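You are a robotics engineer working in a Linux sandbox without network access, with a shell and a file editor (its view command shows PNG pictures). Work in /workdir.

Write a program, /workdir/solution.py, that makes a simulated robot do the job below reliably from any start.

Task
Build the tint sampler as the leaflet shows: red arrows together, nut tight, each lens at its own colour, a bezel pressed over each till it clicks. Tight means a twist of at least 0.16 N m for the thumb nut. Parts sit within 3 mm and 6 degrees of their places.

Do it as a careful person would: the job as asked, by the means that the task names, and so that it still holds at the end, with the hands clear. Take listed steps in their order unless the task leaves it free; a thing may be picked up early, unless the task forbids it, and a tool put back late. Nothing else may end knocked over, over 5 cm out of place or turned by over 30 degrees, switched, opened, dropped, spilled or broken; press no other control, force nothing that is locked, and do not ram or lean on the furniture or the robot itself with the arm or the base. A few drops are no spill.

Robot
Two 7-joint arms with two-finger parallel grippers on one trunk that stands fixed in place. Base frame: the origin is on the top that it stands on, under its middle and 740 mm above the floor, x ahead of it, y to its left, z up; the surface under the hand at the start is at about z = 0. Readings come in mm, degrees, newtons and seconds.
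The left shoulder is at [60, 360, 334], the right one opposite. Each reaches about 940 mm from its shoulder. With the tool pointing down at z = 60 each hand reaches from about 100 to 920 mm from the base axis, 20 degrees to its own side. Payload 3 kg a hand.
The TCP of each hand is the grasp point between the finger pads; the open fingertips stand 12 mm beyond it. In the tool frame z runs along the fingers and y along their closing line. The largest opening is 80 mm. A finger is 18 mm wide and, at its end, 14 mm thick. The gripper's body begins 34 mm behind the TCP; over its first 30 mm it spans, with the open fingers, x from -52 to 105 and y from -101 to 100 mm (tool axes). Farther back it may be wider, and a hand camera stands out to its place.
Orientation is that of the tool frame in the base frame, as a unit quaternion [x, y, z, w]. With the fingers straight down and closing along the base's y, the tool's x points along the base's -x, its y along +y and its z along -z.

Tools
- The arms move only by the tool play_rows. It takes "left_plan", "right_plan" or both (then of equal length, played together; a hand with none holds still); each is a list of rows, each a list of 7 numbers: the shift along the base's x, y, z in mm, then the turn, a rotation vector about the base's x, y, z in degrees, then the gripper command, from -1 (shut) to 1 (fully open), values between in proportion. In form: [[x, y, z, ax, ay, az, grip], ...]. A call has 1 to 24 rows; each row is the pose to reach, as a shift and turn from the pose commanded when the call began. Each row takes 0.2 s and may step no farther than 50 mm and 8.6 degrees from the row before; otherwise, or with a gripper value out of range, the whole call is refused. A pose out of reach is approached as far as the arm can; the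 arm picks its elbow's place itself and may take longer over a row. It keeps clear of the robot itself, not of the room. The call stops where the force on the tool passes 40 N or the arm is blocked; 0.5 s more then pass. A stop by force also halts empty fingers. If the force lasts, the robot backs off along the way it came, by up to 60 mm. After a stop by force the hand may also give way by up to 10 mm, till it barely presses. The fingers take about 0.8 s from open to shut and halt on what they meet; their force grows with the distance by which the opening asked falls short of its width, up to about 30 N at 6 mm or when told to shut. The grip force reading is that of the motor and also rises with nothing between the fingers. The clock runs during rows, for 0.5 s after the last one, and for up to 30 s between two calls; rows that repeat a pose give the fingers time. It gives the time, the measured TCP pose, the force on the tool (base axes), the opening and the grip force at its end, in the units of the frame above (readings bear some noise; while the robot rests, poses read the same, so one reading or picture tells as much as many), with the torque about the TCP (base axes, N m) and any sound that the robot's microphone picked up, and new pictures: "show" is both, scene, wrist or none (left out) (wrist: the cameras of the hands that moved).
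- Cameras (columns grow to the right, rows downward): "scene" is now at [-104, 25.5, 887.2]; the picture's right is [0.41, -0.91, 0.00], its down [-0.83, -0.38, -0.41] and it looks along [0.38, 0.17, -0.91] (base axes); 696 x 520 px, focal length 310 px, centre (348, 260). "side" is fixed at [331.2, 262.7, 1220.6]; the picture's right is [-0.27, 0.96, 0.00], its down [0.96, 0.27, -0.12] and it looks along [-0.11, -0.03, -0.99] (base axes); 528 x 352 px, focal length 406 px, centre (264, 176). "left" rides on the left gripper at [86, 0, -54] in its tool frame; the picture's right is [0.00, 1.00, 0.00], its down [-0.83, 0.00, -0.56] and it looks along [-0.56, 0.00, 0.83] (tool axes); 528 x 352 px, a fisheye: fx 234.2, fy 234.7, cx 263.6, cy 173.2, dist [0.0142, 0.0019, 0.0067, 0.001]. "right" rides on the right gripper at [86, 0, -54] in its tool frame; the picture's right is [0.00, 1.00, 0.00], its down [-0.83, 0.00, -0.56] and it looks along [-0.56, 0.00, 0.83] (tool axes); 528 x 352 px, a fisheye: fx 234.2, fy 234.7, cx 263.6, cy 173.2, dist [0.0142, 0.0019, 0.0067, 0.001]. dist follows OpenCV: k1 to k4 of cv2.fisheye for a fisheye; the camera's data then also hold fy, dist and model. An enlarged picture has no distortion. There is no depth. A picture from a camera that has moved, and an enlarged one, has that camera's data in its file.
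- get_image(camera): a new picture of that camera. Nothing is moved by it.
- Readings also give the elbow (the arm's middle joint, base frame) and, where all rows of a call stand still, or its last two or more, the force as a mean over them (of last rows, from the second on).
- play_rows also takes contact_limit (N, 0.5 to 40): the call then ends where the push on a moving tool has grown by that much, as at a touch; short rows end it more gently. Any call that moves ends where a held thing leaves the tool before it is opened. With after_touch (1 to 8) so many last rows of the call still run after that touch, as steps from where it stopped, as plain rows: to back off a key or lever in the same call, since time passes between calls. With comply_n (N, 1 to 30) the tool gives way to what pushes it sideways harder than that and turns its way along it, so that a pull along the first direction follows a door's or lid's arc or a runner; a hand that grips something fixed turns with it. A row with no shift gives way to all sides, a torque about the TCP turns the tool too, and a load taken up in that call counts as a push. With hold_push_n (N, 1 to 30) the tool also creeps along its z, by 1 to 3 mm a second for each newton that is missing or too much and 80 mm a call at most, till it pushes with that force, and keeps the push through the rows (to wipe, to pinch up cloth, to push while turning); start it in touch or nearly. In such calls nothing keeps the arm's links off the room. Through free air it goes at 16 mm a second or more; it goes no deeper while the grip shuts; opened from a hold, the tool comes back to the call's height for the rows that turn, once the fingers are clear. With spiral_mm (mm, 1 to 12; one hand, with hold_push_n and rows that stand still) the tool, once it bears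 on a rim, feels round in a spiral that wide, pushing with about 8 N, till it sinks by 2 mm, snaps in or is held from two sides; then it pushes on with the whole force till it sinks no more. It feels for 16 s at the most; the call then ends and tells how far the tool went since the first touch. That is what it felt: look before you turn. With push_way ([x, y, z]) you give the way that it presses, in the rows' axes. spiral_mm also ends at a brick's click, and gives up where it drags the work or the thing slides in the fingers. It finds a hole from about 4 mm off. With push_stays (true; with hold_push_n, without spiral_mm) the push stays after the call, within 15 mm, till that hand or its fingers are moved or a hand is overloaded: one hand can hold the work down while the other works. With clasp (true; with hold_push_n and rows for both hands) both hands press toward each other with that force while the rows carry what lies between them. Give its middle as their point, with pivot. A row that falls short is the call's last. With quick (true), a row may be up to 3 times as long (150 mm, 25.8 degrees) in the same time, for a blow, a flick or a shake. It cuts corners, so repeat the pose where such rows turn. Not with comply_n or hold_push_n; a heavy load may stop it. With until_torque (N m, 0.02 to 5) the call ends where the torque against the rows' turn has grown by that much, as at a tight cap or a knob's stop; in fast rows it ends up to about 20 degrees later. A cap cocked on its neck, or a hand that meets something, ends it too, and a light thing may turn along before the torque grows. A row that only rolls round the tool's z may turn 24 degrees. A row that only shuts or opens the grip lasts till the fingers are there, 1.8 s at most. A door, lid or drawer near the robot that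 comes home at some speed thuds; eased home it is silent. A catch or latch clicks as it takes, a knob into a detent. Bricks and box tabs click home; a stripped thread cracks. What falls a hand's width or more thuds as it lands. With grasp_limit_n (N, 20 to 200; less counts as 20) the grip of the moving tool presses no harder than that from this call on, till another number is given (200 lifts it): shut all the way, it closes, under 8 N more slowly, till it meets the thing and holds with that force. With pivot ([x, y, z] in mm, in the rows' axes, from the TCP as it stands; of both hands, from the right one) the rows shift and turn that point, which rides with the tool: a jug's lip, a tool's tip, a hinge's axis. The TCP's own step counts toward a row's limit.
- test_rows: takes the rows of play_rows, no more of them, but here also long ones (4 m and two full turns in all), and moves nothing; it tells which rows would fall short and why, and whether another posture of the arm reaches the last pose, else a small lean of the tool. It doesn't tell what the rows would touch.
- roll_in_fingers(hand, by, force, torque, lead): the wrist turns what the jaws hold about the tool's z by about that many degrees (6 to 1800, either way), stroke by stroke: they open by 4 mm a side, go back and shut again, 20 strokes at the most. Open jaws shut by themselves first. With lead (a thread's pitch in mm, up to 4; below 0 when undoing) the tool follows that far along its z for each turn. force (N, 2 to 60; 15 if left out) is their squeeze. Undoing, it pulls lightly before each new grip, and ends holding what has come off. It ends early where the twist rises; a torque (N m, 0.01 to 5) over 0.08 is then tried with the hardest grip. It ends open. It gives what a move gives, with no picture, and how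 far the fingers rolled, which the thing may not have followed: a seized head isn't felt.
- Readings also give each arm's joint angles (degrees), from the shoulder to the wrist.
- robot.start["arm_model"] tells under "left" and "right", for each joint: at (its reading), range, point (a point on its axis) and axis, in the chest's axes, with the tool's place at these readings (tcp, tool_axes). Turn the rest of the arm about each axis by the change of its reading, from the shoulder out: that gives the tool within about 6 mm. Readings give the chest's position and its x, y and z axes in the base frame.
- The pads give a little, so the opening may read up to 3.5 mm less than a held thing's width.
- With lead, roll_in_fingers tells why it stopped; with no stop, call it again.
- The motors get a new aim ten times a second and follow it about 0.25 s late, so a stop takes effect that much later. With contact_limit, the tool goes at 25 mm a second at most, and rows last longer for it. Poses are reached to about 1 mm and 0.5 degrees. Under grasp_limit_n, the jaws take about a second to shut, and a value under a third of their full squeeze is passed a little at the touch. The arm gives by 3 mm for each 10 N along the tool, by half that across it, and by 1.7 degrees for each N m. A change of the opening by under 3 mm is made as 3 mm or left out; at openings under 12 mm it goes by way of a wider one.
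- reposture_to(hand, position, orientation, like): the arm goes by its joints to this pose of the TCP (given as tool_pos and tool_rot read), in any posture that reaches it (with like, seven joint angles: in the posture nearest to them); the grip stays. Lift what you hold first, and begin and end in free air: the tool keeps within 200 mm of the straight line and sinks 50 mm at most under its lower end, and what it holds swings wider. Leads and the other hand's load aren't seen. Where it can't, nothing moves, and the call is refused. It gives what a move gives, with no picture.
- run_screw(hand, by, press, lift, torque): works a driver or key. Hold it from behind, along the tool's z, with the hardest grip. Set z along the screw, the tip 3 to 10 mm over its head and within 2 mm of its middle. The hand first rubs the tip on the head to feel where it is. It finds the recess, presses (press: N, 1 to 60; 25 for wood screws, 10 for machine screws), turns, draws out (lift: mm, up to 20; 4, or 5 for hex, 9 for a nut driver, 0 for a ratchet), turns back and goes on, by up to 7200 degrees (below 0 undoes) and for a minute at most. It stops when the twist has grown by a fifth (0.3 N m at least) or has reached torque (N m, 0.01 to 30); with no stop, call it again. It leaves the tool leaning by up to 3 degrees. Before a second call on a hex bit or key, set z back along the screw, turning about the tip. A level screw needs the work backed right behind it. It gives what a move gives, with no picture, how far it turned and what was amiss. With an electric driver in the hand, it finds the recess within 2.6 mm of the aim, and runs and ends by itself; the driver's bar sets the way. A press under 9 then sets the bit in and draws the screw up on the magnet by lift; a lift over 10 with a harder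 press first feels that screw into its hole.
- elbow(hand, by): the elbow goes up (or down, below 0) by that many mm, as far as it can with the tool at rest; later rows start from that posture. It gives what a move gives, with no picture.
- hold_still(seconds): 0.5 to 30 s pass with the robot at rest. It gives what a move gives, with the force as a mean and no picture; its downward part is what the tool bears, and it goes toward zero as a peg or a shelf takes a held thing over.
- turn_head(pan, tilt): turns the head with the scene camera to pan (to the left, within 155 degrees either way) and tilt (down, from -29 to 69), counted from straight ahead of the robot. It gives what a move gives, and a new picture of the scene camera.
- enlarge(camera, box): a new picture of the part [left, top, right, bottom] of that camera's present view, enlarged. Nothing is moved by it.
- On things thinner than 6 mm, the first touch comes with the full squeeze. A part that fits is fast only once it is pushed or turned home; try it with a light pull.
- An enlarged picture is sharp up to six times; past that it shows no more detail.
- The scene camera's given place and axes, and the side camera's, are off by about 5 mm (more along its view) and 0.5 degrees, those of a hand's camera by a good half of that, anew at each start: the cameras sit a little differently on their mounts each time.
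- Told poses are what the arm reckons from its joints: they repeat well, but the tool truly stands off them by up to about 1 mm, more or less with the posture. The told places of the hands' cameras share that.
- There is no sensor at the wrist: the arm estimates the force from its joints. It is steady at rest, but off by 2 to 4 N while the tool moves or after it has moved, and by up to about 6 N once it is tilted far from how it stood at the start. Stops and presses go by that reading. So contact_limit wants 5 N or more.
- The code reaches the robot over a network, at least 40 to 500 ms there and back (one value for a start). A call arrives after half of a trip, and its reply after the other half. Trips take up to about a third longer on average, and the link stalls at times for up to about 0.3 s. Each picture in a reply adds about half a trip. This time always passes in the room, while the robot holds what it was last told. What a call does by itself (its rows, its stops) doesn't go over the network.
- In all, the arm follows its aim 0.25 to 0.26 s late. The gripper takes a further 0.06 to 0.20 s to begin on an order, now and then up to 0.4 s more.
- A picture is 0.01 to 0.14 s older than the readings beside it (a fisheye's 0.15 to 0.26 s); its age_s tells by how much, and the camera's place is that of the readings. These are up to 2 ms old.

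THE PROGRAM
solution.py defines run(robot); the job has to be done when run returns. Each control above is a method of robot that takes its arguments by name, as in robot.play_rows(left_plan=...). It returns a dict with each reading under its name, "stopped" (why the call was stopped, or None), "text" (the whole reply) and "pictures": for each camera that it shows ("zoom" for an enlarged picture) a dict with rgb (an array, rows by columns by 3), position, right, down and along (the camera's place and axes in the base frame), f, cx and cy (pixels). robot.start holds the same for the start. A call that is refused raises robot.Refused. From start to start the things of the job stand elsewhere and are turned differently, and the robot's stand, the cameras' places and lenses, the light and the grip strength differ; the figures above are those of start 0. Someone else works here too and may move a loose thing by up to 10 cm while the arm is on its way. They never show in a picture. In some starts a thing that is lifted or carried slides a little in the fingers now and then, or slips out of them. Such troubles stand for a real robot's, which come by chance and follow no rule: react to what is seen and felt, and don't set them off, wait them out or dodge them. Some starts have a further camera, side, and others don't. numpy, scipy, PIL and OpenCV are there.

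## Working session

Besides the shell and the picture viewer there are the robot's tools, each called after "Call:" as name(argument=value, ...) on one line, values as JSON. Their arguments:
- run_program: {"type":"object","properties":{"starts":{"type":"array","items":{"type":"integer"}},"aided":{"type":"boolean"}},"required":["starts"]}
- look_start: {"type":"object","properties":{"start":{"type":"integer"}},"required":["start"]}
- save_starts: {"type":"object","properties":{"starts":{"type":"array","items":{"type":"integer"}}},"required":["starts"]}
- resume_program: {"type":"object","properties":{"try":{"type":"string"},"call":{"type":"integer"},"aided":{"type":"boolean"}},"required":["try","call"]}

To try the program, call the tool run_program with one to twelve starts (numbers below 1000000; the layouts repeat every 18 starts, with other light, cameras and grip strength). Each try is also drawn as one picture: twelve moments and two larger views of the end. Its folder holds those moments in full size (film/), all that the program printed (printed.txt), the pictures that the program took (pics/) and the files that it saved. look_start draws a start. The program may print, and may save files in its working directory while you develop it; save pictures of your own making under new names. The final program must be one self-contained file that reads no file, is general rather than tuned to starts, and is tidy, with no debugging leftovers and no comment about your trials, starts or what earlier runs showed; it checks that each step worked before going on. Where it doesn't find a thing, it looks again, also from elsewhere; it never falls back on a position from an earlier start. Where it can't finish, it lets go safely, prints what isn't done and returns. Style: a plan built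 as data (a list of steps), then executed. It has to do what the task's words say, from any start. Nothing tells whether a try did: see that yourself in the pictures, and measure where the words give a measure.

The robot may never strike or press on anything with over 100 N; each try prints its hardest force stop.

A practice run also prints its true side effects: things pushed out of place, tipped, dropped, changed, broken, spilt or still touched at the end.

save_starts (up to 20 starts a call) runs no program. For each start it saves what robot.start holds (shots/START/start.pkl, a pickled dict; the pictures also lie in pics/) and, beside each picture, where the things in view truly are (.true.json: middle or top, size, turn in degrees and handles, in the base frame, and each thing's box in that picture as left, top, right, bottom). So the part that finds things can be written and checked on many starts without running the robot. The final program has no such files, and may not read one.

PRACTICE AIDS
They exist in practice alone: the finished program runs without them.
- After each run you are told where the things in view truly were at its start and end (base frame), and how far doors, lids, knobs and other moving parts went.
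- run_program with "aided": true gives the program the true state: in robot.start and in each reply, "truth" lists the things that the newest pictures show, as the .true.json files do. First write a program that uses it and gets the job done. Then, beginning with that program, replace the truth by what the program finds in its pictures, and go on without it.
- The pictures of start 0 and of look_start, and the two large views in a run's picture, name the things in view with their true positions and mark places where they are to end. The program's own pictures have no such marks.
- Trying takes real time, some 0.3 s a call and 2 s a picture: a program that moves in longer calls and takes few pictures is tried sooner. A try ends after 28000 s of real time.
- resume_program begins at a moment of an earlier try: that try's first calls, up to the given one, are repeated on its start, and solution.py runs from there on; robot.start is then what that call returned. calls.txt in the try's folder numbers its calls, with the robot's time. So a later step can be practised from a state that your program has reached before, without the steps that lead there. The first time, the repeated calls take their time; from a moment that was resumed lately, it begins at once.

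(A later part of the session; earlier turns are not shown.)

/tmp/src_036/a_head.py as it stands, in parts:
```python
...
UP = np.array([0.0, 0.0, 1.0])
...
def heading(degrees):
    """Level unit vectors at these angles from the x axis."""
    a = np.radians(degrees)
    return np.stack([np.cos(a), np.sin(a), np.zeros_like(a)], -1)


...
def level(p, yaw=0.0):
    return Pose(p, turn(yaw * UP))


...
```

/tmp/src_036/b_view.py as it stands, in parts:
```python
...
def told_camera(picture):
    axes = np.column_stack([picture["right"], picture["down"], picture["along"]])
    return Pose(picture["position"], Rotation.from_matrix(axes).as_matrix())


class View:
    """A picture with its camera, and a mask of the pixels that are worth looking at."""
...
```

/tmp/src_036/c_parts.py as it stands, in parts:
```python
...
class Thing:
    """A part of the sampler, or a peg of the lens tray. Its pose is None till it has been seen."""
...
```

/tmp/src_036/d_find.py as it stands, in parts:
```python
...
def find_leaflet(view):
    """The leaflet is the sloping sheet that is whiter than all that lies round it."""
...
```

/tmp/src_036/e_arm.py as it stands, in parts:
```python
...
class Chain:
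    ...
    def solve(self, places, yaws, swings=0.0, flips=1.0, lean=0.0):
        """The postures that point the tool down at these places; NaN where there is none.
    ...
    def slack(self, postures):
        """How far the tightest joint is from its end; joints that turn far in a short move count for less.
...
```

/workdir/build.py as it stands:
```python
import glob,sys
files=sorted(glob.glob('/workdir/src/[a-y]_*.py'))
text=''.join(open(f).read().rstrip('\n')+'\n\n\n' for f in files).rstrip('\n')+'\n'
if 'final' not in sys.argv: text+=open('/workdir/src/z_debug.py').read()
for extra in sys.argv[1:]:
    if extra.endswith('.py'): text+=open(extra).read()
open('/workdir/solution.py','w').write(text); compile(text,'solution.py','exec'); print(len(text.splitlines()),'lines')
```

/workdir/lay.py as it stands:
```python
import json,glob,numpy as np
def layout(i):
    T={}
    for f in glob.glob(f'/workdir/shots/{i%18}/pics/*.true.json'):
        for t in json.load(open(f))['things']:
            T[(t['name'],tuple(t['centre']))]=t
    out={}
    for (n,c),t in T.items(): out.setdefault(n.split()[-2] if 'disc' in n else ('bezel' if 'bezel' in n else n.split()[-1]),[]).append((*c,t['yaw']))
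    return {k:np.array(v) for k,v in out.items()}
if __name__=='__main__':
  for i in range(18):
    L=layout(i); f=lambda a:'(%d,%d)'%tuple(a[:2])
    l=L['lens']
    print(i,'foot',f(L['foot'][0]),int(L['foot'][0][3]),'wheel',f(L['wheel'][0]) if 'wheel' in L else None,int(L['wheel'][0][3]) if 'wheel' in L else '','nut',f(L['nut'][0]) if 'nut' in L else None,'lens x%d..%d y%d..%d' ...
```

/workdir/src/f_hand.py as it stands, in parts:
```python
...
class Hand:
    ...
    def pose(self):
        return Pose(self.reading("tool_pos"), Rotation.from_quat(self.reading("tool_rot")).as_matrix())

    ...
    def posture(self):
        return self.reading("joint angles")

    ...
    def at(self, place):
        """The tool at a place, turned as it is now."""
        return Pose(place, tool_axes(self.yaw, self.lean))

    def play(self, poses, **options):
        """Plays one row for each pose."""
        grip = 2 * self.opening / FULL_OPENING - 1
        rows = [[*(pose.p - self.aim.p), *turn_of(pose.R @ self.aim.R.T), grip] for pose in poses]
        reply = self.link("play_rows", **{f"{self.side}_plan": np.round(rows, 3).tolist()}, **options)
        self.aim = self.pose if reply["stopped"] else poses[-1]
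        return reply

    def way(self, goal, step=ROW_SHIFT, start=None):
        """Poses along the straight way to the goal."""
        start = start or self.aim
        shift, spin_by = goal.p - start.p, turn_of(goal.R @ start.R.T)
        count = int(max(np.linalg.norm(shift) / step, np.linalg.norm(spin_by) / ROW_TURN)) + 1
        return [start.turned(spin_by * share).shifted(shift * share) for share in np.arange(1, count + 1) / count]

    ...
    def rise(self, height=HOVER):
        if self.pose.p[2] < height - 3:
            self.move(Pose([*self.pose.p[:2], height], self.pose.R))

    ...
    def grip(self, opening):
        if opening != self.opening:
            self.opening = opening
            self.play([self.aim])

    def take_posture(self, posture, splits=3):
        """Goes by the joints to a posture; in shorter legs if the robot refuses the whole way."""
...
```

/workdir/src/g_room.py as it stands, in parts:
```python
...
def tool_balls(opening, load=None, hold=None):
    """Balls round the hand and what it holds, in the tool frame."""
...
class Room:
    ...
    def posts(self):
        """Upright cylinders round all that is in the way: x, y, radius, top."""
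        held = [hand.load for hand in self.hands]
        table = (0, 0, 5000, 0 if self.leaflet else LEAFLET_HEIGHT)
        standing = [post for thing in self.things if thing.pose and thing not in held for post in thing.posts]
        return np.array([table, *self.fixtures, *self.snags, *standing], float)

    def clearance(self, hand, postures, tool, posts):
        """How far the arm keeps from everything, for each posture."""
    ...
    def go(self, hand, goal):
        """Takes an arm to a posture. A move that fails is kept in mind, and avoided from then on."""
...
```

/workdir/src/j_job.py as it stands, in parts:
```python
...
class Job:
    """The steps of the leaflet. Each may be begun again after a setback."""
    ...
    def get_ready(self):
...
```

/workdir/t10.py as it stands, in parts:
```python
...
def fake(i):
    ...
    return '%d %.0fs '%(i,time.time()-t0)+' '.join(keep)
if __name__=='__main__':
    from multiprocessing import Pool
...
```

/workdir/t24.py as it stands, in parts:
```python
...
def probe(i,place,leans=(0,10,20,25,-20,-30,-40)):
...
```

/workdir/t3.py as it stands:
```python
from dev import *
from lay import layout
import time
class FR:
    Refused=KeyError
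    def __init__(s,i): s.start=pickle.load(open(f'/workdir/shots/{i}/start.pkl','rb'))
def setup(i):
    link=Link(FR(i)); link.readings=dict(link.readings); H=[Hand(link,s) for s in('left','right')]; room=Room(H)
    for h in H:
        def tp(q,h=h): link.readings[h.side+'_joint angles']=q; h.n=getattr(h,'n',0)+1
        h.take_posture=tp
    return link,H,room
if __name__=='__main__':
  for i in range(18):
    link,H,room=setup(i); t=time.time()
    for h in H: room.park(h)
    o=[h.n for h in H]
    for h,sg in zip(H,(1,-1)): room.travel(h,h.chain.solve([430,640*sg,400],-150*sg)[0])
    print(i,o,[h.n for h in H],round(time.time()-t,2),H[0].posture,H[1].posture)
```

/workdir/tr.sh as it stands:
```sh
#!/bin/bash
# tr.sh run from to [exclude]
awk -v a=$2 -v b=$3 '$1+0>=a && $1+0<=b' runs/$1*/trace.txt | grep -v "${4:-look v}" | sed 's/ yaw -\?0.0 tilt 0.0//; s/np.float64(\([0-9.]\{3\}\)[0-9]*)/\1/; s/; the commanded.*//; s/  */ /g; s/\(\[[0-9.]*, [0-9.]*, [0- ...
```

View /workdir/runs/038_start81/film.png

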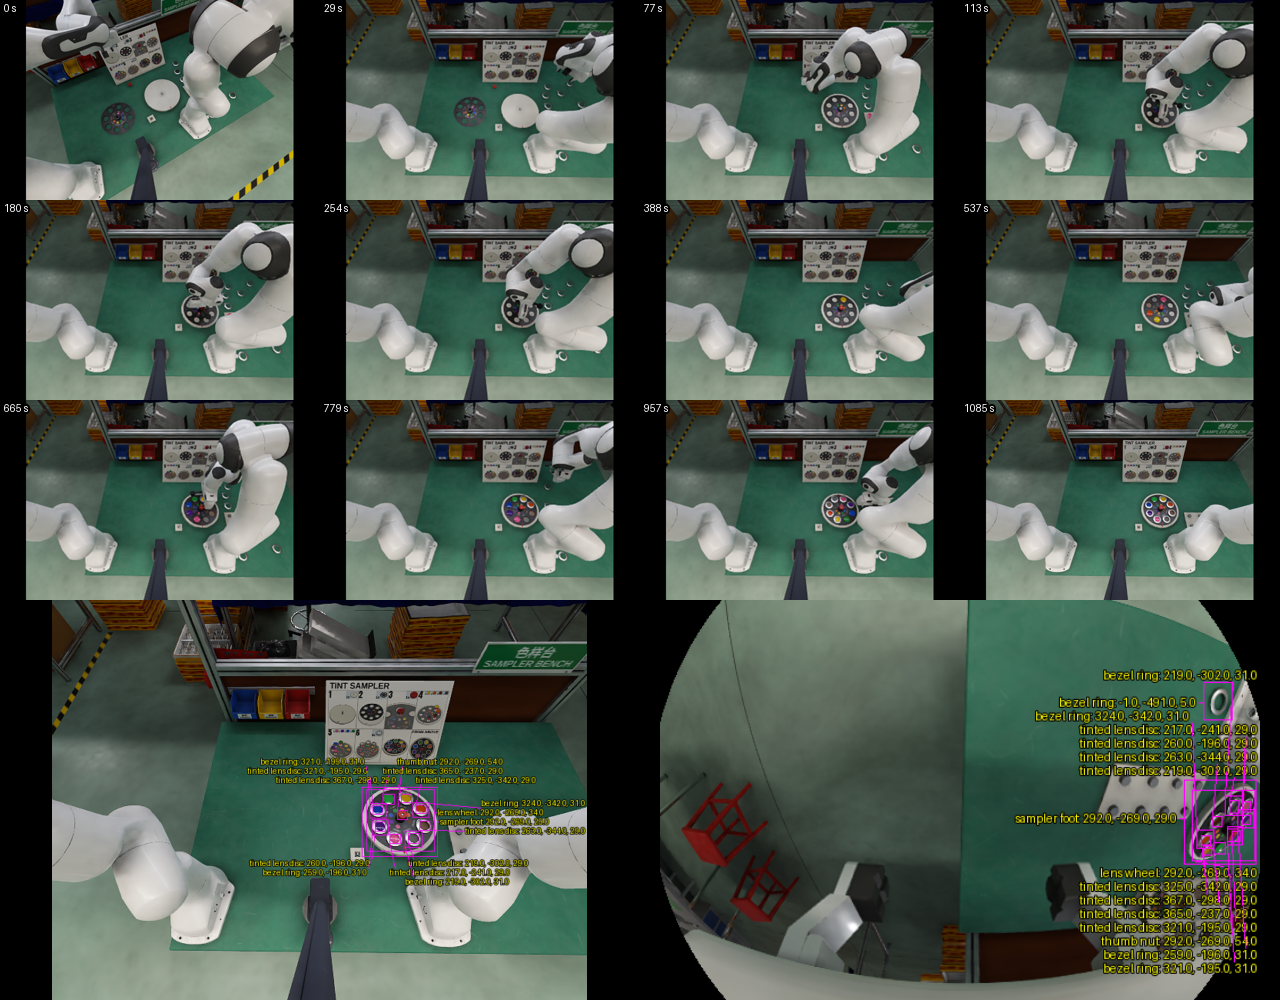

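```bash
cd /workdir; ./tr.sh 038_start81 990 1030; sed -n '636,650p' runs/038_start81/calls.txt | cut -c1-330; echo; ./tr.sh 038_start81 660 760
```

```text
 993.5 screw 180 z 73.0 Tz -0.14 F [ -0.5 -0.2 -17.1] [ -6. 14. 35. 153. 153. -17. -21.]
 999.9 wheel [ 292.18 -269.54 23.07] yaw -178.6 tilt 0.0 sup 0.83
1011.1 travel right merit 11.0 [ -5. -492. 90.] yaw 75 [ -60. 17. -61. 161. -156. -27. -39.]
1012.2 sight bezel [ -1.7 -491.12 0.96] was [ -4.67 -492.68 0. ] [0.97, 0.97, 0.49] v072_bezel
1015.3 SETBACK the right hand fell short of its goal call 642
1018.2 travel right merit 10.6 [ -2. -491. 90.] yaw 75 [ -59. 17. -61. 162. -155. -27. -40.]
1018.2 sight bezel [ -1.46 -490.65 1.17] was [ -1.7 -491.12 0.96] [0.97, 0.96, 0.5] v073_bezel
1021.2 SETBACK the right hand fell short of its goal call 649
1024.8 travel right merit 11.1 [ -2. -491. 89.] yaw 75 [ -50. 22. -73. 164. -145. -29. -53.]
1024.8 sight bezel [ -0.97 -491.69 1.37] was [ -1.46 -490.65 1.17] [0.96, 0.96, 0.96] v074_bezel
1027.8 SETBACK the right hand fell short of its goal call 656
1030.0 travel right merit 9.7 [ -1. -492. 90.] yaw 90 [ -49. 19. -66. 162. -156. -26. -50.]
1030.0 sight bezel [ -1.5 -490.84 0.99] was [ -0.97 -491.69 1.37] [0.97, 0.97, 0.52] v075_bezel
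636 1006.6 s reposture_to
637 1011.1 s reposture_to
638 1012.2 s play_rows
639 1012.3 s enlarge
640 1013.8 s play_rows
641 1014.5 s play_rows
642 1015.3 s play_rows
643 1016.3 s play_rows
644 1017.3 s play_rows
645 1018.2 s reposture_to
646 1018.2 s enlarge
647 1019.7 s play_rows
648 1020.4 s play_rows
649 1021.2 s play_rows
650 1022.2 s play_rows

 660.9 rock (7, -0.5) 1.00 xy [-0.5 -0.68] F [-0.2 -1.8 2.6] w 51.9
 663.3 ! call 422 play_rows None snap
 664.1 pressed -0.30 w 51.9
 666.2 sight bezel [ 366.06 -302.17 27.16] was [ 365.83 -301.73 27.35] [0.95, 0.96, 0.96] v046_bezel
 666.2 FIT bezel [-0.24 0.43 -0.2 ] tilt 0.0
 666.2 == STEP press a bezel over the orange lens call 426
 671.4 travel right merit 30.5 [ 408. -477. 90.] yaw 360 [-15. 3. -4. 162. 1. 15. -19.]
 672.6 sight bezel [ 411.66 -475.63 0.92] was [ 408.57 -476.77 0. ] [0.95, 0.95, 0.51] v047_bezel
 679.0 REFUSED reposture_to was refused: it found no way there; nothing moved call 433
 681.5 REFUSED reposture_to was refused: it found no way there; nothing moved call 434
 684.7 travel right merit 17.0 [ 322. -345. 90.] yaw 45 [ 53. 17. -61. 153. -140. -23. 91.]
 685.7 hold [ 0.75 0.12 14.53] tilt 0.8 sup 0.92 w 51.9
 685.7 wheel [ 291.99 -270.3 23.24] yaw 179.5 tilt 0.0 sup 0.72
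 693.1 ! call 440 play_rows stopped in row 21 (right hand): the force on the tool changed by as much as was asked
 693.1 rock (7, -0.5) 1.53 xy [ 0.3 -0.1] F [ 1.1 -2. -0.5] w 51.9
 696.5 pressed 1.03 w 51.9
 699.0 sight bezel [ 322.31 -344.09 29.04] yaw -0.0 tilt 0.1 was [ 321.9 -344.49 27.24] [0.93, 0.92, 0.92] v049_bezel
 707.1 pressed 0.46 w 35.9
 709.2 sight bezel [ 321.84 -344.52 29.46] was [ 322.31 -344.09 29.04] [0.96, 0.62, 0.96] v050_bezel
 710.7 travel right merit 17.9 [ 322. -344. 90.] yaw 45 [ 53. 17. -60. 153. -140. -23. 91.]
 711.8 sight bezel [ 321.84 -344.52 29.54] was [ 321.84 -344.52 29.46] [0.95, 0.96, 0.95] v051_bezel
 719.7 SETBACK the bezel did not click call 465
 719.7 REFUSED reposture_to was refused: it found no way there; nothing moved call 465
 719.7 REFUSED reposture_to was refused: it found no way there; nothing moved call 465
 728.2 travel right merit 30.4 [400. -80. 90.] yaw 105 [ 35. 11. 4. 149. -2. 20. -64.]
 734.5 travel right merit 31.7 [400. -81. 90.] yaw 105 [ 36. 11. 3. 149. -2. 20. -64.]
 735.4 sight bezel [399.68 -80.36 0.97] was [400.03 -80.76 0. ] [0.92, 0.92, 0.47] v052_bezel
 741.6 REFUSED reposture_to was refused: it found no way there; nothing moved call 480
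 744.3 REFUSED reposture_to was refused: it found no way there; nothing moved call 481
 747.5 travel right merit 16.9 [ 322. -344. 90.] yaw 225 [-44. 16. 58. 153. 142. -23. 4.]
 748.5 hold [ 0.08 0.02 14.71] tilt 0.3 sup 0.93 w 50.7
 748.5 wheel [ 291.89 -271.46 23.26] yaw 179.7 tilt 0.0 sup 0.90
 755.4 rock (7, -0.5) 1.03 xy [ 0.1 -0. ] F [ 0.6 -1.7 3.2] w 50.7
 757.8 ! call 489 play_rows None snap
 758.5 pressed 0.43 w 50.7
```

```bash
cd /workdir; cat xres.py; cat x3.py | head -50; ls runs/038_start81 | tr '\n' ' ' | cut -c1-1500
```

```text
def resumed_job(robot, start, wheel=None):
    import pickle
    s=pickle.load(open(f'/workdir/shots/{start%18}/start.pkl','rb'))
    class R:
        def __getattr__(self,n): return getattr(robot,n)
    r=R(); r.start=s; job=Job(r); job.link('hold_still',seconds=.5)
    for h in job.hands: h.aim=h.pose; h.opening=round(h.width); h.lens=robot.get_image(camera=h.side)['pictures'][h.side]
    job.room.leaflet=find_leaflet(View(s['pictures']['scene'],told_camera(s['pictures']['scene']))).pose
    st=job.stock
    if wheel is not None:
        st.wheel.pose=wheel; st.foot.pose=wheel.shifted(-22*UP); st.nut.pose=wheel.shifted(24*UP)
        st.fit(st.wheel,Pose([0,0,0])); st.fit(st.foot,Pose(-FOOT_TOP*UP)); st.fit(st.nut,Pose(24*UP))
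        job.pockets={c:Pose(POCKETS[k]) for k,c in enumerate('grey brown orange yellow green blue purple pink'.split())}
    for h in job.hands: job.room.park(h)
    for h in job.hands: h.grip(80.); h.calibrate()
    return job
import json
def run(robot):
    job=Job(robot); room=job.room
    key={656:0,500:1,623:2,648:3,550:4,563:5}; k=key[min(key,key=lambda x:abs(x-robot.start['left_tool_pos'][0]))]
    p=robot.start['pictures']['scene']; 
    for h in job.hands: h.rise(330)
    for h in job.hands: room.park(h)
    room.leaflet=find_leaflet(View(p,told_camera(p))).pose
    hand,other=job.hands if k%2==0 else job.hands[::-1]
    j1=[-90,-150,30][k//2]
    q=np.array([j1,0,-90-j1,112,0,68,-90.])
    if j1!=-90: other.take_posture(q)
    print(k,hand.side,other.posture)
    hand.grip(52.)
    out=open('probe.jsonl','w',buffering=1)
    room.things=[Thing('wheel',pose=level([300,0,0]))]; room.things=[]
    base=other.chain.shoulder*[1,1,0]
    for ang in (0,30,60):
      for swing in (0,45,-45):
        way=heading(-ang*other.outward); first=True
        yaws=sorted(range(0,360,30),key=lambda y:np.nan_to_num(hand.chain.solve(base+200*way+90*UP,y,swing)[0][6]))
        for yaw in yaws:
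            safe=hand.chain.solve(base+270*way+90*UP,yaw,swing)
            if hand.chain.slack(safe)[0]<3 or room.clearance(hand,safe,tool_balls(52.),room.posts())[0]<15: continue
            try: room.go(hand,safe[0])
            except Setback as e: print('skip',ang,swing,yaw,e); continue
            res=None
            for r in range(110,270,6):
                q=hand.chain.solve(base+r*way+90*UP,yaw,swing)
                if hand.chain.slack(q)[0]<1: continue
                if room.clearance(hand,q,tool_balls(52.),room.posts())[0]<-8: continue
                try: hand.take_posture(q[0],0); break
                except Refusal: res=q[0]
                except Setback as e: print('stop',ang,swing,yaw,r,e); break
            t=[job.link('test_rows',**{hand.side+'_plan':[[*d,0,0,0,.3]]})['text'][:420] for d in ((-60*way).tolist(),[0,0,-75.])]
            out.write(json.dumps(dict(side=hand.side,park=other.posture.tolist(),ang=ang,swing=swing,yaw=yaw,r=r,ok=hand.posture.tolist(),no=None if res is None else res.tolist(),t=t))+'\n')
calls.txt film film.png pics printed.txt s322.pkl s465.pkl s642.pkl s649.pkl s656.pkl s662.pkl s668.pkl s675.pkl s682.pkl s688.pkl s695.pkl s701.pkl s707.pkl s713.pkl solution.py trace.txt v001_foot.pkl v002_wheel.pkl v003_hold.pkl v004_wheel.pkl v005_nut.pkl v006_hold.pkl v007_nut.pkl v008_nut.pkl v009_nut.pkl v010_nut.pkl v011_nut.pkl v012_nut.pkl v013_nut.pkl v014_nut.pkl v015_nut.pkl v016_nut.pkl v017_nut.pkl v018_nut.pkl v019_lens.pkl v020_lens.pkl v021_hold.pkl v022_pocket.pkl v023_lens.pkl v024_hold.pkl v025_pocket.pkl v026_lens.pkl v027_hold.pkl v028_pocket.pkl v029_lens.pkl v030_hold.pkl v031_pocket.pkl v032_lens.pkl v033_hold.pkl v034_pocket.pkl v035_lens.pkl v036_hold.pkl v037_pocket.pkl v038_lens.pkl v039_hold.pkl v040_pocket.pkl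 v041_lens.pkl v042_hold.pkl v043_pocket.pkl v044_bezel.pkl v045_hold.pkl v046_bezel.pkl v047_bezel.pkl v048_hold.pkl v049_bezel.pkl v050_bezel.pkl v051_bezel.pkl v052_bezel.pkl v053_hold.pkl v054_bezel.pkl v055_bezel.pkl v056_hold.pkl v057_hold.pkl v058_bezel.pkl v059_bezel.pkl v060_hold.pkl v061_bezel.pkl v062_bezel.pkl v063_hold.pkl v064_bezel.pkl v065_bezel.pkl v066_hold.pkl v067_hold.pkl v068_bezel.pkl v069_bezel.pkl v070_hold.pkl v071_bezel.pkl v072_bezel.pkl v073_bezel.pkl v074_bezel.pkl v075_bezel.pkl v076_bezel.pkl v077_bezel.pkl v078_bezel.pkl v079_bezel.pkl v080_bezel.pkl v081_bezel.pkl v082_bezel.pkl v083_bezel.pkl 
```

```bash
cd /workdir; cat > x4.py <<'EOF'
def run(robot):
    job=Job(robot); room=job.room; job.get_ready()
    p=robot.start['pictures']['scene']; room.leaflet=find_leaflet(View(p,told_camera(p))).pose
    hand=job.hands[1]; hand.grip(65.)
    room.things=[Thing('peg',pose=level([x,y,0])) for x in(180,250) for y in(-460,-540,-600,-675)]
    place=np.array([-1.,-491.,14.3])
    def rep(tag,r=None): print(tag,hand.pose.p.round(1),'tilt %.1f'%hand.pose.tilt,hand.posture.round().astype(int),(r or {}).get('stopped'),flush=True)
    first=True
    for lean,yaw,swing in [(15,75,150),(10,75,150),(15,65,150),(15,65,165),(15,65,180),(15,65,-165),(15,65,-150),(20,65,150),(20,100,150),(12,65,135)]:
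        q=hand.chain.solve([*place[:2],90],yaw,swing,1.,lean)[0]; ql=hand.chain.solve(place,yaw,swing,1.,lean)[0]
        print('--',lean,yaw,swing,q.round(),ql.round(),room.clearance(hand,np.array([q,ql]),tool_balls(65.),room.posts()).round(1))
        try:
            if first: room.go(hand,q)
            else: hand.take_posture(q)
            hand.lean=lean; rep('over')
            print('   ',job.link('test_rows',right_plan=[[0,0,-75.,0,0,0,.6]])['text'][:330].replace('\n',' '))
            r=hand.play(hand.way(hand.at(place+25*UP))*1+[hand.at(place+25*UP)]); rep('rows',r)
            if first: print(r['text'][:900])
            first=False
            hand.aim=hand.pose
            for z in (40,):
                hand.take_posture(hand.chain.solve([*place[:2],z],yaw,swing,1.,lean)[0],0); rep('joints')
            r=hand.play(hand.way(hand.at(place+1*UP),5.)+[hand.at(place+UP)],contact_limit=7); rep('low',r); hand.aim=hand.pose
        except Setback as e: print('   SETBACK',e); rep('at')
        try: hand.rise()
        except Setback as e: print('   rise',e)
EOF
python build.py final x4.py
```

```text
1739 lines
```

Call:
run_program(starts=[9])

```text
start 9: the program ran to its end; ended at 71 s after 64 calls; force stops 0; side effects: none; picture: runs/039_start9/film.png
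truly, at the start (base frame, mm): sampler foot middle [290.0, -270.0, 29.0], turned -90.0 degrees; lens wheel middle [286.0, 71.0, 12.0], turned 87.0 degrees; tinted lens disc middle [253.0, -534.0, 23.0], turned -92.0 degrees; tinted lens disc middle [186.0, -600.0, 23.0], turned -83.0 degrees; tinted lens disc middle [250.0, -675.0, 23.0], turned -90.0 degrees; tinted lens disc middle [174.0, -458.0, 23.0], turned -91.0 degrees; tinted lens disc middle [180.0, -675.0, 23.0], turned -90.0 degrees; tinted lens disc middle [250.0, -605.0, 23.0], turned -90.0 degrees; tinted lens disc middle [184.0, -541.0, 23.0], turned -87.0 degrees; tinted lens disc middle [245.0, -465.0, 23.0], turned -97.0 degrees; thumb nut middle [482.0, -105.0, 8.0], turned 17.0 degrees; bezel ring middle [-1.0, -491.0, 5.0], turned -45.0 degrees; bezel ring middle [487.0, -507.0, 5.0], turned 173.0 degrees; bezel ring middle [42.0, -707.0, 5.0], turned 94.0 degrees; bezel ring middle [327.0, -476.0, 5.0], turned -61.0 degrees; bezel ring middle [411.0, -476.0, 5.0], turned -93.0 degrees
truly, at the end (base frame, mm): sampler foot middle [290.0, -270.0, 29.0], turned -90.0 degrees; lens wheel middle [286.0, 71.0, 12.0], turned 87.0 degrees; tinted lens disc middle [253.0, -534.0, 23.0], turned -92.0 degrees; tinted lens disc middle [186.0, -600.0, 23.0], turned -83.0 degrees; tinted lens disc middle [250.0, -675.0, 23.0], turned -90.0 degrees; tinted lens disc middle [174.0, -458.0, 23.0], turned -91.0 degrees; tinted lens disc middle [180.0, -675.0, 23.0], turned -90.0 degrees; tinted lens disc middle [250.0, -605.0, 23.0], turned -90.0 degrees; tinted lens disc middle [184.0, -541.0, 23.0], turned -87.0 degrees; tinted lens disc middle [245.0, -465.0, 23.0], turned -97.0 degrees; thumb nut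 middle [482.0, -105.0, 8.0], turned 17.0 degrees; bezel ring middle [-1.0, -491.0, 5.0], turned -45.0 degrees; bezel ring middle [487.0, -507.0, 5.0], turned 173.0 degrees; bezel ring middle [42.0, -707.0, 5.0], turned 94.0 degrees; bezel ring middle [327.0, -476.0, 5.0], turned -61.0 degrees; bezel ring middle [411.0, -476.0, 5.0], turned -93.0 degrees
nd no way there; nothing moved
at [  -1.3 -491.2   61.4] tilt 15.1 [-144   19   37  160  154  -21   33] None
-- 15 65 -150 [-163.   15.   56.  162.  156.  -27.   31.] [-123.   27.   16.  157.  156.  -13.   31.] [8.3 1.3]
over [  -0.7 -490.7   89.9] tilt 15.0 [-161   14   53  162  158  -26   29] None
    right hand would fall short: row 1 (row 1: the arm would meet the robot's body; short by 47.0 mm and 0.0 degrees; no clear posture reaches the last pose from here; it does with the tool turned by [6.0, 13.0, 4.0] degrees about the base axes)
rows [  -1.  -490.7   60.1] tilt 15.1 [-149   20   43  161  148  -22   40] None
   SETBACK reposture_to was refused: it found no way there; nothing moved
at [  -1.  -490.7   60.1] tilt 15.1 [-149   20   43  161  148  -22   40] None
-- 20 65 150 [ -71.   20.  -51.  159. -155.  -31.  -32.] [-102.   31.  -20.  154. -154.  -19.  -32.] [12.5  1.1]
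over [  -0.9 -491.    90.6] tilt 19.8 [ -70   20  -51  159 -155  -31  -31] None
    right hand would fall short: row 1 (row 1: the arm would meet the robot's body; short by 41.0 mm and 0.0 degrees; another posture of the arm reaches the last pose)
rows [  -1.2 -490.7   55.1] tilt 19.8 [ -81   26  -43  158 -146  -26  -42] None
   SETBACK reposture_to was refused: it found no way there; nothing moved
at [  -1.2 -490.7   55.1] tilt 19.8 [ -81   26  -43  158 -146  -26  -42] None
-- 20 100 150 [ -45.   25.  -65.  160. -155.  -29.  -55.] [ -77.   32.  -32.  156. -152.  -16.  -55.] [6.3 1.1]
over [  -1.3 -490.7   90.2] tilt 20.1 [ -45   25  -65  160 -155  -29  -55] None
    every row is in reach
rows [  -0.7 -490.8   39.2] tilt 20.2 [ -62   31  -49  159 -144  -22  -67] None
joints [  -1.4 -491.2   40.2] tilt 20.1 [ -67   29  -42  158 -152  -21  -57] None
low [  -0.5 -490.7   15.1] tilt 20.2 [ -74   33  -36  156 -148  -17  -61] None
-- 12 65 135 [ -52.   18.  -74.  165. -145.  -26.  -46.] [-108.   24.  -18.  161. -146.   -9.  -46.] [5.7 1.4]
over [  -1.1 -490.8   89.8] tilt 12.2 [ -52   18  -74  165 -145  -26  -46] None
    right hand would fall short: row 1 (row 1: the arm would meet the robot's body; short by 50.0 mm and 0.0 degrees; no clear posture reaches the last pose from here; it does with the tool turned by [6.0, 13.0, 3.0] degrees about the base axes)
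rows [  -1.2 -491.7   64.2] tilt 12.2 [ -67   20  -61  166 -136  -22  -57] None
   SETBACK reposture_to was refused: it found no way there; nothing moved
at [  -1.2 -491.7   64.2] tilt 12.2 [ -67   20  -61  166 -136  -22  -57] None
```

```bash
cd /workdir; cut -c1-260 runs/039_start9/printed.txt | head -60
```

```text
-- 15 75 150 [ -59.   17.  -60.  162. -156.  -27.  -38.] [-100.   27.  -19.  157. -155.  -13.  -38.] [9.4 1.3]
over [  -1.1 -490.5   90.2] tilt 15.0 [ -59   17  -61  162 -155  -27  -40] None
    right hand would fall short: row 1 (row 1: the arm would meet the robot's body; short by 47.0 mm and 0.0 degrees; no clear posture reaches the last pose from here; it does with the tool turned by [4.0, 14.0, 4.0] degrees about the base axes)
rows [  -1.3 -491.2   60.5] tilt 15.2 [ -72   22  -51  162 -146  -22  -51] None
time_s: 23.2
left_tool_pos: [54.6, 967.0, 332.4]
left_tool_rot: [0.008, 1.0, 0.005, 0.005]
left_wrist_force: [-0.4, 0.9, 1.2]
left_wrist_torque: [-0.07, 0.09, -0.17]
left_width: 79.9
left_grip_force: 0.0
left_joint angles: [-130.6, 13.1, 43.1, 105.8, -9.4, 64.2, -85.1]
left_elbow: [18.0, 495.9, 628.2]
right_tool_pos: [-1.3, -491.2, 60.5]
right_tool_rot: [-0.605, 0.786, 0.08, 0.105]
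right_wrist_force: [-0.1, -1.2, 2.9]
right_wrist_torque: [0.11, 0.07, 0.1]
right_width: 65.2
right_grip_force: 0.0
right_joint angles: [-71.5, 21.8, -50.6, 162.0, -145.6, -22.3, -51.2]
right_elbow: [52.0, -537.9, 608.0]
right hand out of reach, approached as far as the arm can: row 2 (row 2: the arm would meet the robot's body; short by 21.0 mm and 0.0 degrees)
right joints allow a turn about the tool's z of: [20.0, 0.0]
chest position: [-0.1, -0.1, 334.0]
chest axes: [[1.0, -0.0001, 0.0], [0.0001, 1.0, 0.0], 
   SETBACK reposture_to was refused: it found no way there; nothing moved
at [  -1.3 -491.2   60.5] tilt 15.2 [ -72   22  -51  162 -146  -22  -51] None
-- 10 75 150 [ -52.   12.  -69.  165. -157.  -22.  -38.] [-108.   23.  -14.  161. -157.   -7.  -38.] [4.1 1.6]
over [  -0.9 -490.8   90.2] tilt 10.1 [ -53   11  -67  165 -159  -22  -36] None
    right hand would fall short: row 1 (row 1: the arm would meet the robot's body; short by 50.0 mm and 0.0 degrees; no clear posture reaches the last pose from here; it does with the tool turned by [13.0, 7.0, 2.0] degrees about the base axes)
rows [  -0.8 -491.2   65.4] tilt 10.1 [ -69   16  -55  165 -147  -18  -51] None
   SETBACK reposture_to was refused: it found no way there; nothing moved
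at [  -0.8 -491.2   65.4] tilt 10.1 [ -69   16  -55  165 -147  -18  -51] None
-- 15 65 150 [ -67.   15.  -56.  162. -156.  -27.  -31.] [-107.   27.  -15.  157. -156.  -13.  -31.] [8.3 1.3]
over [  -0.6 -490.4   89.9] tilt 15.2 [ -66   16  -57  162 -155  -27  -32] None
    right hand would fall short: row 1 (row 1: the arm would meet the robot's body; short by 47.0 mm and 0.0 degrees; no clear posture reaches the last pose from here; it does with the tool turned by [6.0, 13.0, 4.0] degrees about the base axes)
rows [  -1.1 -491.2   60.7] tilt 15.1 [ -77   21  -48  162 -145  -23  -45] None
   SETBACK reposture_to was refused: it found no way there; nothing moved
at [  -1.1 -491.2   60.7] tilt 15.1 [ -77   21  -48  162 -145  -23  -45] None
-- 15 65 165 [ -86.   11.  -33.  161. -168.  -25.  -15.] [-111.   27.   -8.  156. -168.  -13.  -15.] [8.3 1.3]
over [  -0.9 -490.8   89.8] tilt 15.1 [ -77   13  -43  161 -163  -26  -22] None
    right hand would fall short: row 1 (row 1: the arm would meet the robot's body; short by 47.0 mm and 0.0 degrees; no clear posture reaches the last pose from here; it does with the tool turned by [6.0, 13.0, 4.0] degrees about the base axes)
rows [  -0.9 -491.9   60.7] tilt 15.1 [ -86   19  -36  160 -154  -21  -33] None
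   SETBACK reposture_to was refused: it found no way there; nothing moved
at [  -0.9 -491.9   60.7] tilt 15.1 [ -86   19  -36  160 -154  -21  -33] None
-- 15 65 180 [-115.   10.    0.  160.  180.  -25.    0.] [-115.   27.    0.  155.  180.  -13.    0.] [8.3 1.3]
over [  -1.2 -491.1   90.2] tilt 15.1 [-153   13   44  161  163  -26   22] None
    right hand would fall short: row 1 (row 1: the arm would meet the robot's body; short by 47.0 mm and 0.0 degrees; no clear posture reaches the last pose from here; it does with the tool turned by [6.0, 13.0, 4.0] degrees about the base axes)
rows [  -0.7 -490.8   60.9] tilt 15.1 [-144   19   36  161  154  -21   33] None
   SETBACK reposture_to was refused: it found no way there; nothing moved
at [  -0.7 -490.8   60.9] tilt 15.1 [-144   19   36  161  154  -21   33] None
-- 15 65 -165 [-144.   11.   33.  161.  168.  -25.   16.] [-119.   27.    8.  156.  168.  -13.   16.] [8.3 1.3]
over [  -1.  -491.2   89.9] tilt 15.1 [-153   13   44  161  163  -26   22] None
    right hand would fall short: row 1 (row 1: the arm would meet the robot's body; short by 47.0 mm and 0.0 degrees; no clear posture reaches the last pose from here; it does with the tool turned by [6.0, 13.0, 4.0] degrees about the base axes)
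rows [  -1.3 -491.2   61.4] tilt 15.1 [-144   19   37  160  154  -21   33] None
   SETBACK reposture_to was refused: it found no way there; nothing moved
at [  -1.3 -491.2   61.4] tilt 15.1 [-144   19   37  160  154  -21   33] None
-- 15 65 -150 [-163.   15.   56.  162.  156.  -27.   31.] [-123.   27.   16.  157.  156.  -13.   31.] [8.3 1.3]
over [  -0.7 -490.7   89.9] tilt 15.0 [-161   14   53  162  158  -26   29] None
    right hand would fall short: row 1 (row 1: the arm would meet the robot's body; short by 47.0 mm and 0.0 degrees; no clear posture reaches the last pose from here; it does with the tool turned by [6.0, 13.0, 4.0] degrees about the base axes)
```

```bash
cd /workdir; cat > x4.py <<'EOF'
import json,re
def run(robot):
    job=Job(robot); room=job.room; job.get_ready()
    p=robot.start['pictures']['scene']; room.leaflet=find_leaflet(View(p,told_camera(p))).pose
    hand=job.hands[1]; hand.grip(65.); S=hand.chain.shoulder*[1,1,0]
    room.things=[Thing('peg',pose=level([x,y,0])) for x in(180,250) for y in(-460,-540,-600,-675)]
    out=open('probe.jsonl','w',buffering=1); first=True
    for b in (-135,-120,-105,-90,-70,-45,-15,15,45,75,100,120):
      for lean in (20,15):
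        for off in (-45,-30,-15,0,15,30,45):
            yaw=b+180+off; P=S+185*heading(b)
            Q=hand.chain.solve(P+90*UP,yaw,np.array([150,-150,135,-135]),1.,lean); sl=hand.chain.slack(Q)-1e-2*np.nan_to_num(np.abs(Q-hand.posture).max(1)); q=Q[sl.argmax()]
            if sl.max()<0: continue
            try: room.go(hand,q)
            except Setback as e: print(b,lean,off,e); continue
            d=(-75*heading(b)).tolist()
            t=job.link('test_rows',right_plan=[[0,0,-75.7,0,0,0,.6],[d[0],d[1],-75.7,0,0,0,.6]])['text'][:400]
            out.write(json.dumps(dict(b=b,lean=lean,off=off,q=hand.posture.tolist(),p=hand.pose.p.tolist(),R=hand.pose.R.tolist(),t=t))+'\n')
EOF
python build.py final x4.py
```

```text
1731 lines
```

Call:
run_program(starts=[9])

```text
start 9: the program ran to its end; ended at 192 s after 240 calls; force stops 0; side effects: none; picture: runs/040_start9/film.png
truly, at the start (base frame, mm): sampler foot middle [290.0, -270.0, 29.0], turned -90.0 degrees; lens wheel middle [286.0, 71.0, 12.0], turned 87.0 degrees; tinted lens disc middle [253.0, -534.0, 23.0], turned -92.0 degrees; tinted lens disc middle [186.0, -600.0, 23.0], turned -83.0 degrees; tinted lens disc middle [250.0, -675.0, 23.0], turned -90.0 degrees; tinted lens disc middle [174.0, -458.0, 23.0], turned -91.0 degrees; tinted lens disc middle [180.0, -675.0, 23.0], turned -90.0 degrees; tinted lens disc middle [250.0, -605.0, 23.0], turned -90.0 degrees; tinted lens disc middle [184.0, -541.0, 23.0], turned -87.0 degrees; tinted lens disc middle [245.0, -465.0, 23.0], turned -97.0 degrees; thumb nut middle [482.0, -105.0, 8.0], turned 17.0 degrees; bezel ring middle [-1.0, -491.0, 5.0], turned -45.0 degrees; bezel ring middle [487.0, -507.0, 5.0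], turned 173.0 degrees; bezel ring middle [42.0, -707.0, 5.0], turned 94.0 degrees; bezel ring middle [327.0, -476.0, 5.0], turned -61.0 degrees; bezel ring middle [411.0, -476.0, 5.0], turned -93.0 degrees
truly, at the end (base frame, mm): sampler foot middle [290.0, -270.0, 29.0], turned -90.0 degrees; lens wheel middle [286.0, 71.0, 12.0], turned 87.0 degrees; tinted lens disc middle [253.0, -534.0, 23.0], turned -92.0 degrees; tinted lens disc middle [186.0, -600.0, 23.0], turned -83.0 degrees; tinted lens disc middle [250.0, -675.0, 23.0], turned -90.0 degrees; tinted lens disc middle [174.0, -458.0, 23.0], turned -91.0 degrees; tinted lens disc middle [180.0, -675.0, 23.0], turned -90.0 degrees; tinted lens disc middle [250.0, -605.0, 23.0], turned -90.0 degrees; tinted lens disc middle [184.0, -541.0, 23.0], turned -87.0 degrees; tinted lens disc middle [245.0, -465.0, 23.0], turned -97.0 degrees; thumb nut middle [482.0, -105.0, 8.0], turned 17.0 degrees; bezel ring middle [-1.0, -491.0, 5.0], turned -45.0 degrees; bezel ring middle [487.0, -507.0, 5.0], turned 173.0 degrees; bezel ring middle [42.0, -707.0, 5.0], turned 94.0 degrees; bezel ring middle [327.0, -476.0, 5.0], turned -61.0 degrees; bezel ring middle [411.0, -476.0, 5.0], turned -93.0 degrees
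-135 20 -45 reposture_to was refused: it found no way there; nothing moved
-135 15 -45 reposture_to was refused: it found no way there; nothing moved
100 15 30 there is no clear route for the right arm
100 15 45 there is no clear route for the right arm
120 20 -45 reposture_to was refused: it found no way there; nothing moved
120 15 -45 reposture_to was refused: it found no way there; nothing moved
120 15 -30 reposture_to was refused: it found no way there; nothing moved
120 15 -15 reposture_to was refused: it found no way there; nothing moved
120 15 30 there is no clear route for the right arm
120 15 45 there is no clear route for the right arm
```

```bash
cd /workdir; cat > t27.py <<'EOF'
exec(open('t10.py').read().split("if __name__")[0])
import re,collections
D=[json.loads(l) for l in open('runs/040_start9/probe.jsonl')]
job=fake(9); room=job.room; room.things=[]; h=job.hands[1]; S=h.chain.shoulder*[1,1,0]
rows=collections.defaultdict(dict); LIM=[]
for d in D:
    m=re.findall(r'row (\d): ([^;]*); short by ([\d.]+) mm',d['t'])
    if not m: s='ok'; LIM.append((d,None))
    else:
        n,why,short=m[0]; short=float(short); k='B' if 'body' in why else 'J'
        s=('z%d'%(14.3+short) if n=='1' else '%d'%(110+short))+k
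        P=np.array(d['p'])-75.7*UP+(short*UP if n=='1' else -(75-short)*heading(d['b']))
        if k=='B': LIM.append((d,P))
    rows[d['b'],d['lean']][d['off']]=s
if __name__=='__main__':
  for k,v in rows.items(): print(k,' '.join('%6s'%v.get(o,'-') for o in range(-45,46,15)))
  print(set(re.sub(r'[\d.]+','#',d['t'])[:120] for d in D))
EOF
python t27.py
```

```text
(-135, 20)      -      -      -      -      -      -   172B
(-135, 15)      -   z80B   176B   177B   174B   176B   177B
(-120, 20)   z84B      -      -      -      -      -   152B
(-120, 15)   z84B   180B   157B   157B   157B   155B   157B
(-105, 20)   182B      -      -      -      -      -   137B
(-105, 15)   185B   165B   141B   137B   137B   133B   141B
(-90, 20)   164B      -      -      -      -      -   140B
(-90, 15)   166B   148B   132B   129B   132B   132B   143B
(-70, 20)   141B      -      -      -      -      -   143B
(-70, 15)   143B   135B   133B   131B   135B   133B   146B
(-45, 20)   133B      -      -      -      -      -   147B
(-45, 15)   138B   138B   137B   135B   138B   137B   151B
(-15, 20)   138B      -      -      -      -      -   151B
(-15, 15)   143B   143B   141B   140B   143B   141B   155B
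(15, 20)   144B      -      -      -      -      -   152B
(15, 15)   149B   146B   144B   143B   146B   144B   157B
(45, 20)   149B      -      -      -      -      -   151B
(45, 15)   154B   148B   148B   144B   148B   147B   155B
(75, 20)   152B      -      -      -      -      -   151B
(75, 15)   157B   146B   146B   143B   146B   146B   154B
(100, 20)   151B      -      -      -      -      -      -
(100, 15)   156B   143B   144B   140B   143B      -      -
{"right hand would fall short: row #, # (row #: the arm would meet the robot's body; short by # mm and # degrees; no clear", "right hand would fall short: row # (row #: the arm would meet the robot's body; short by # mm and # degrees; no clear po"}
```

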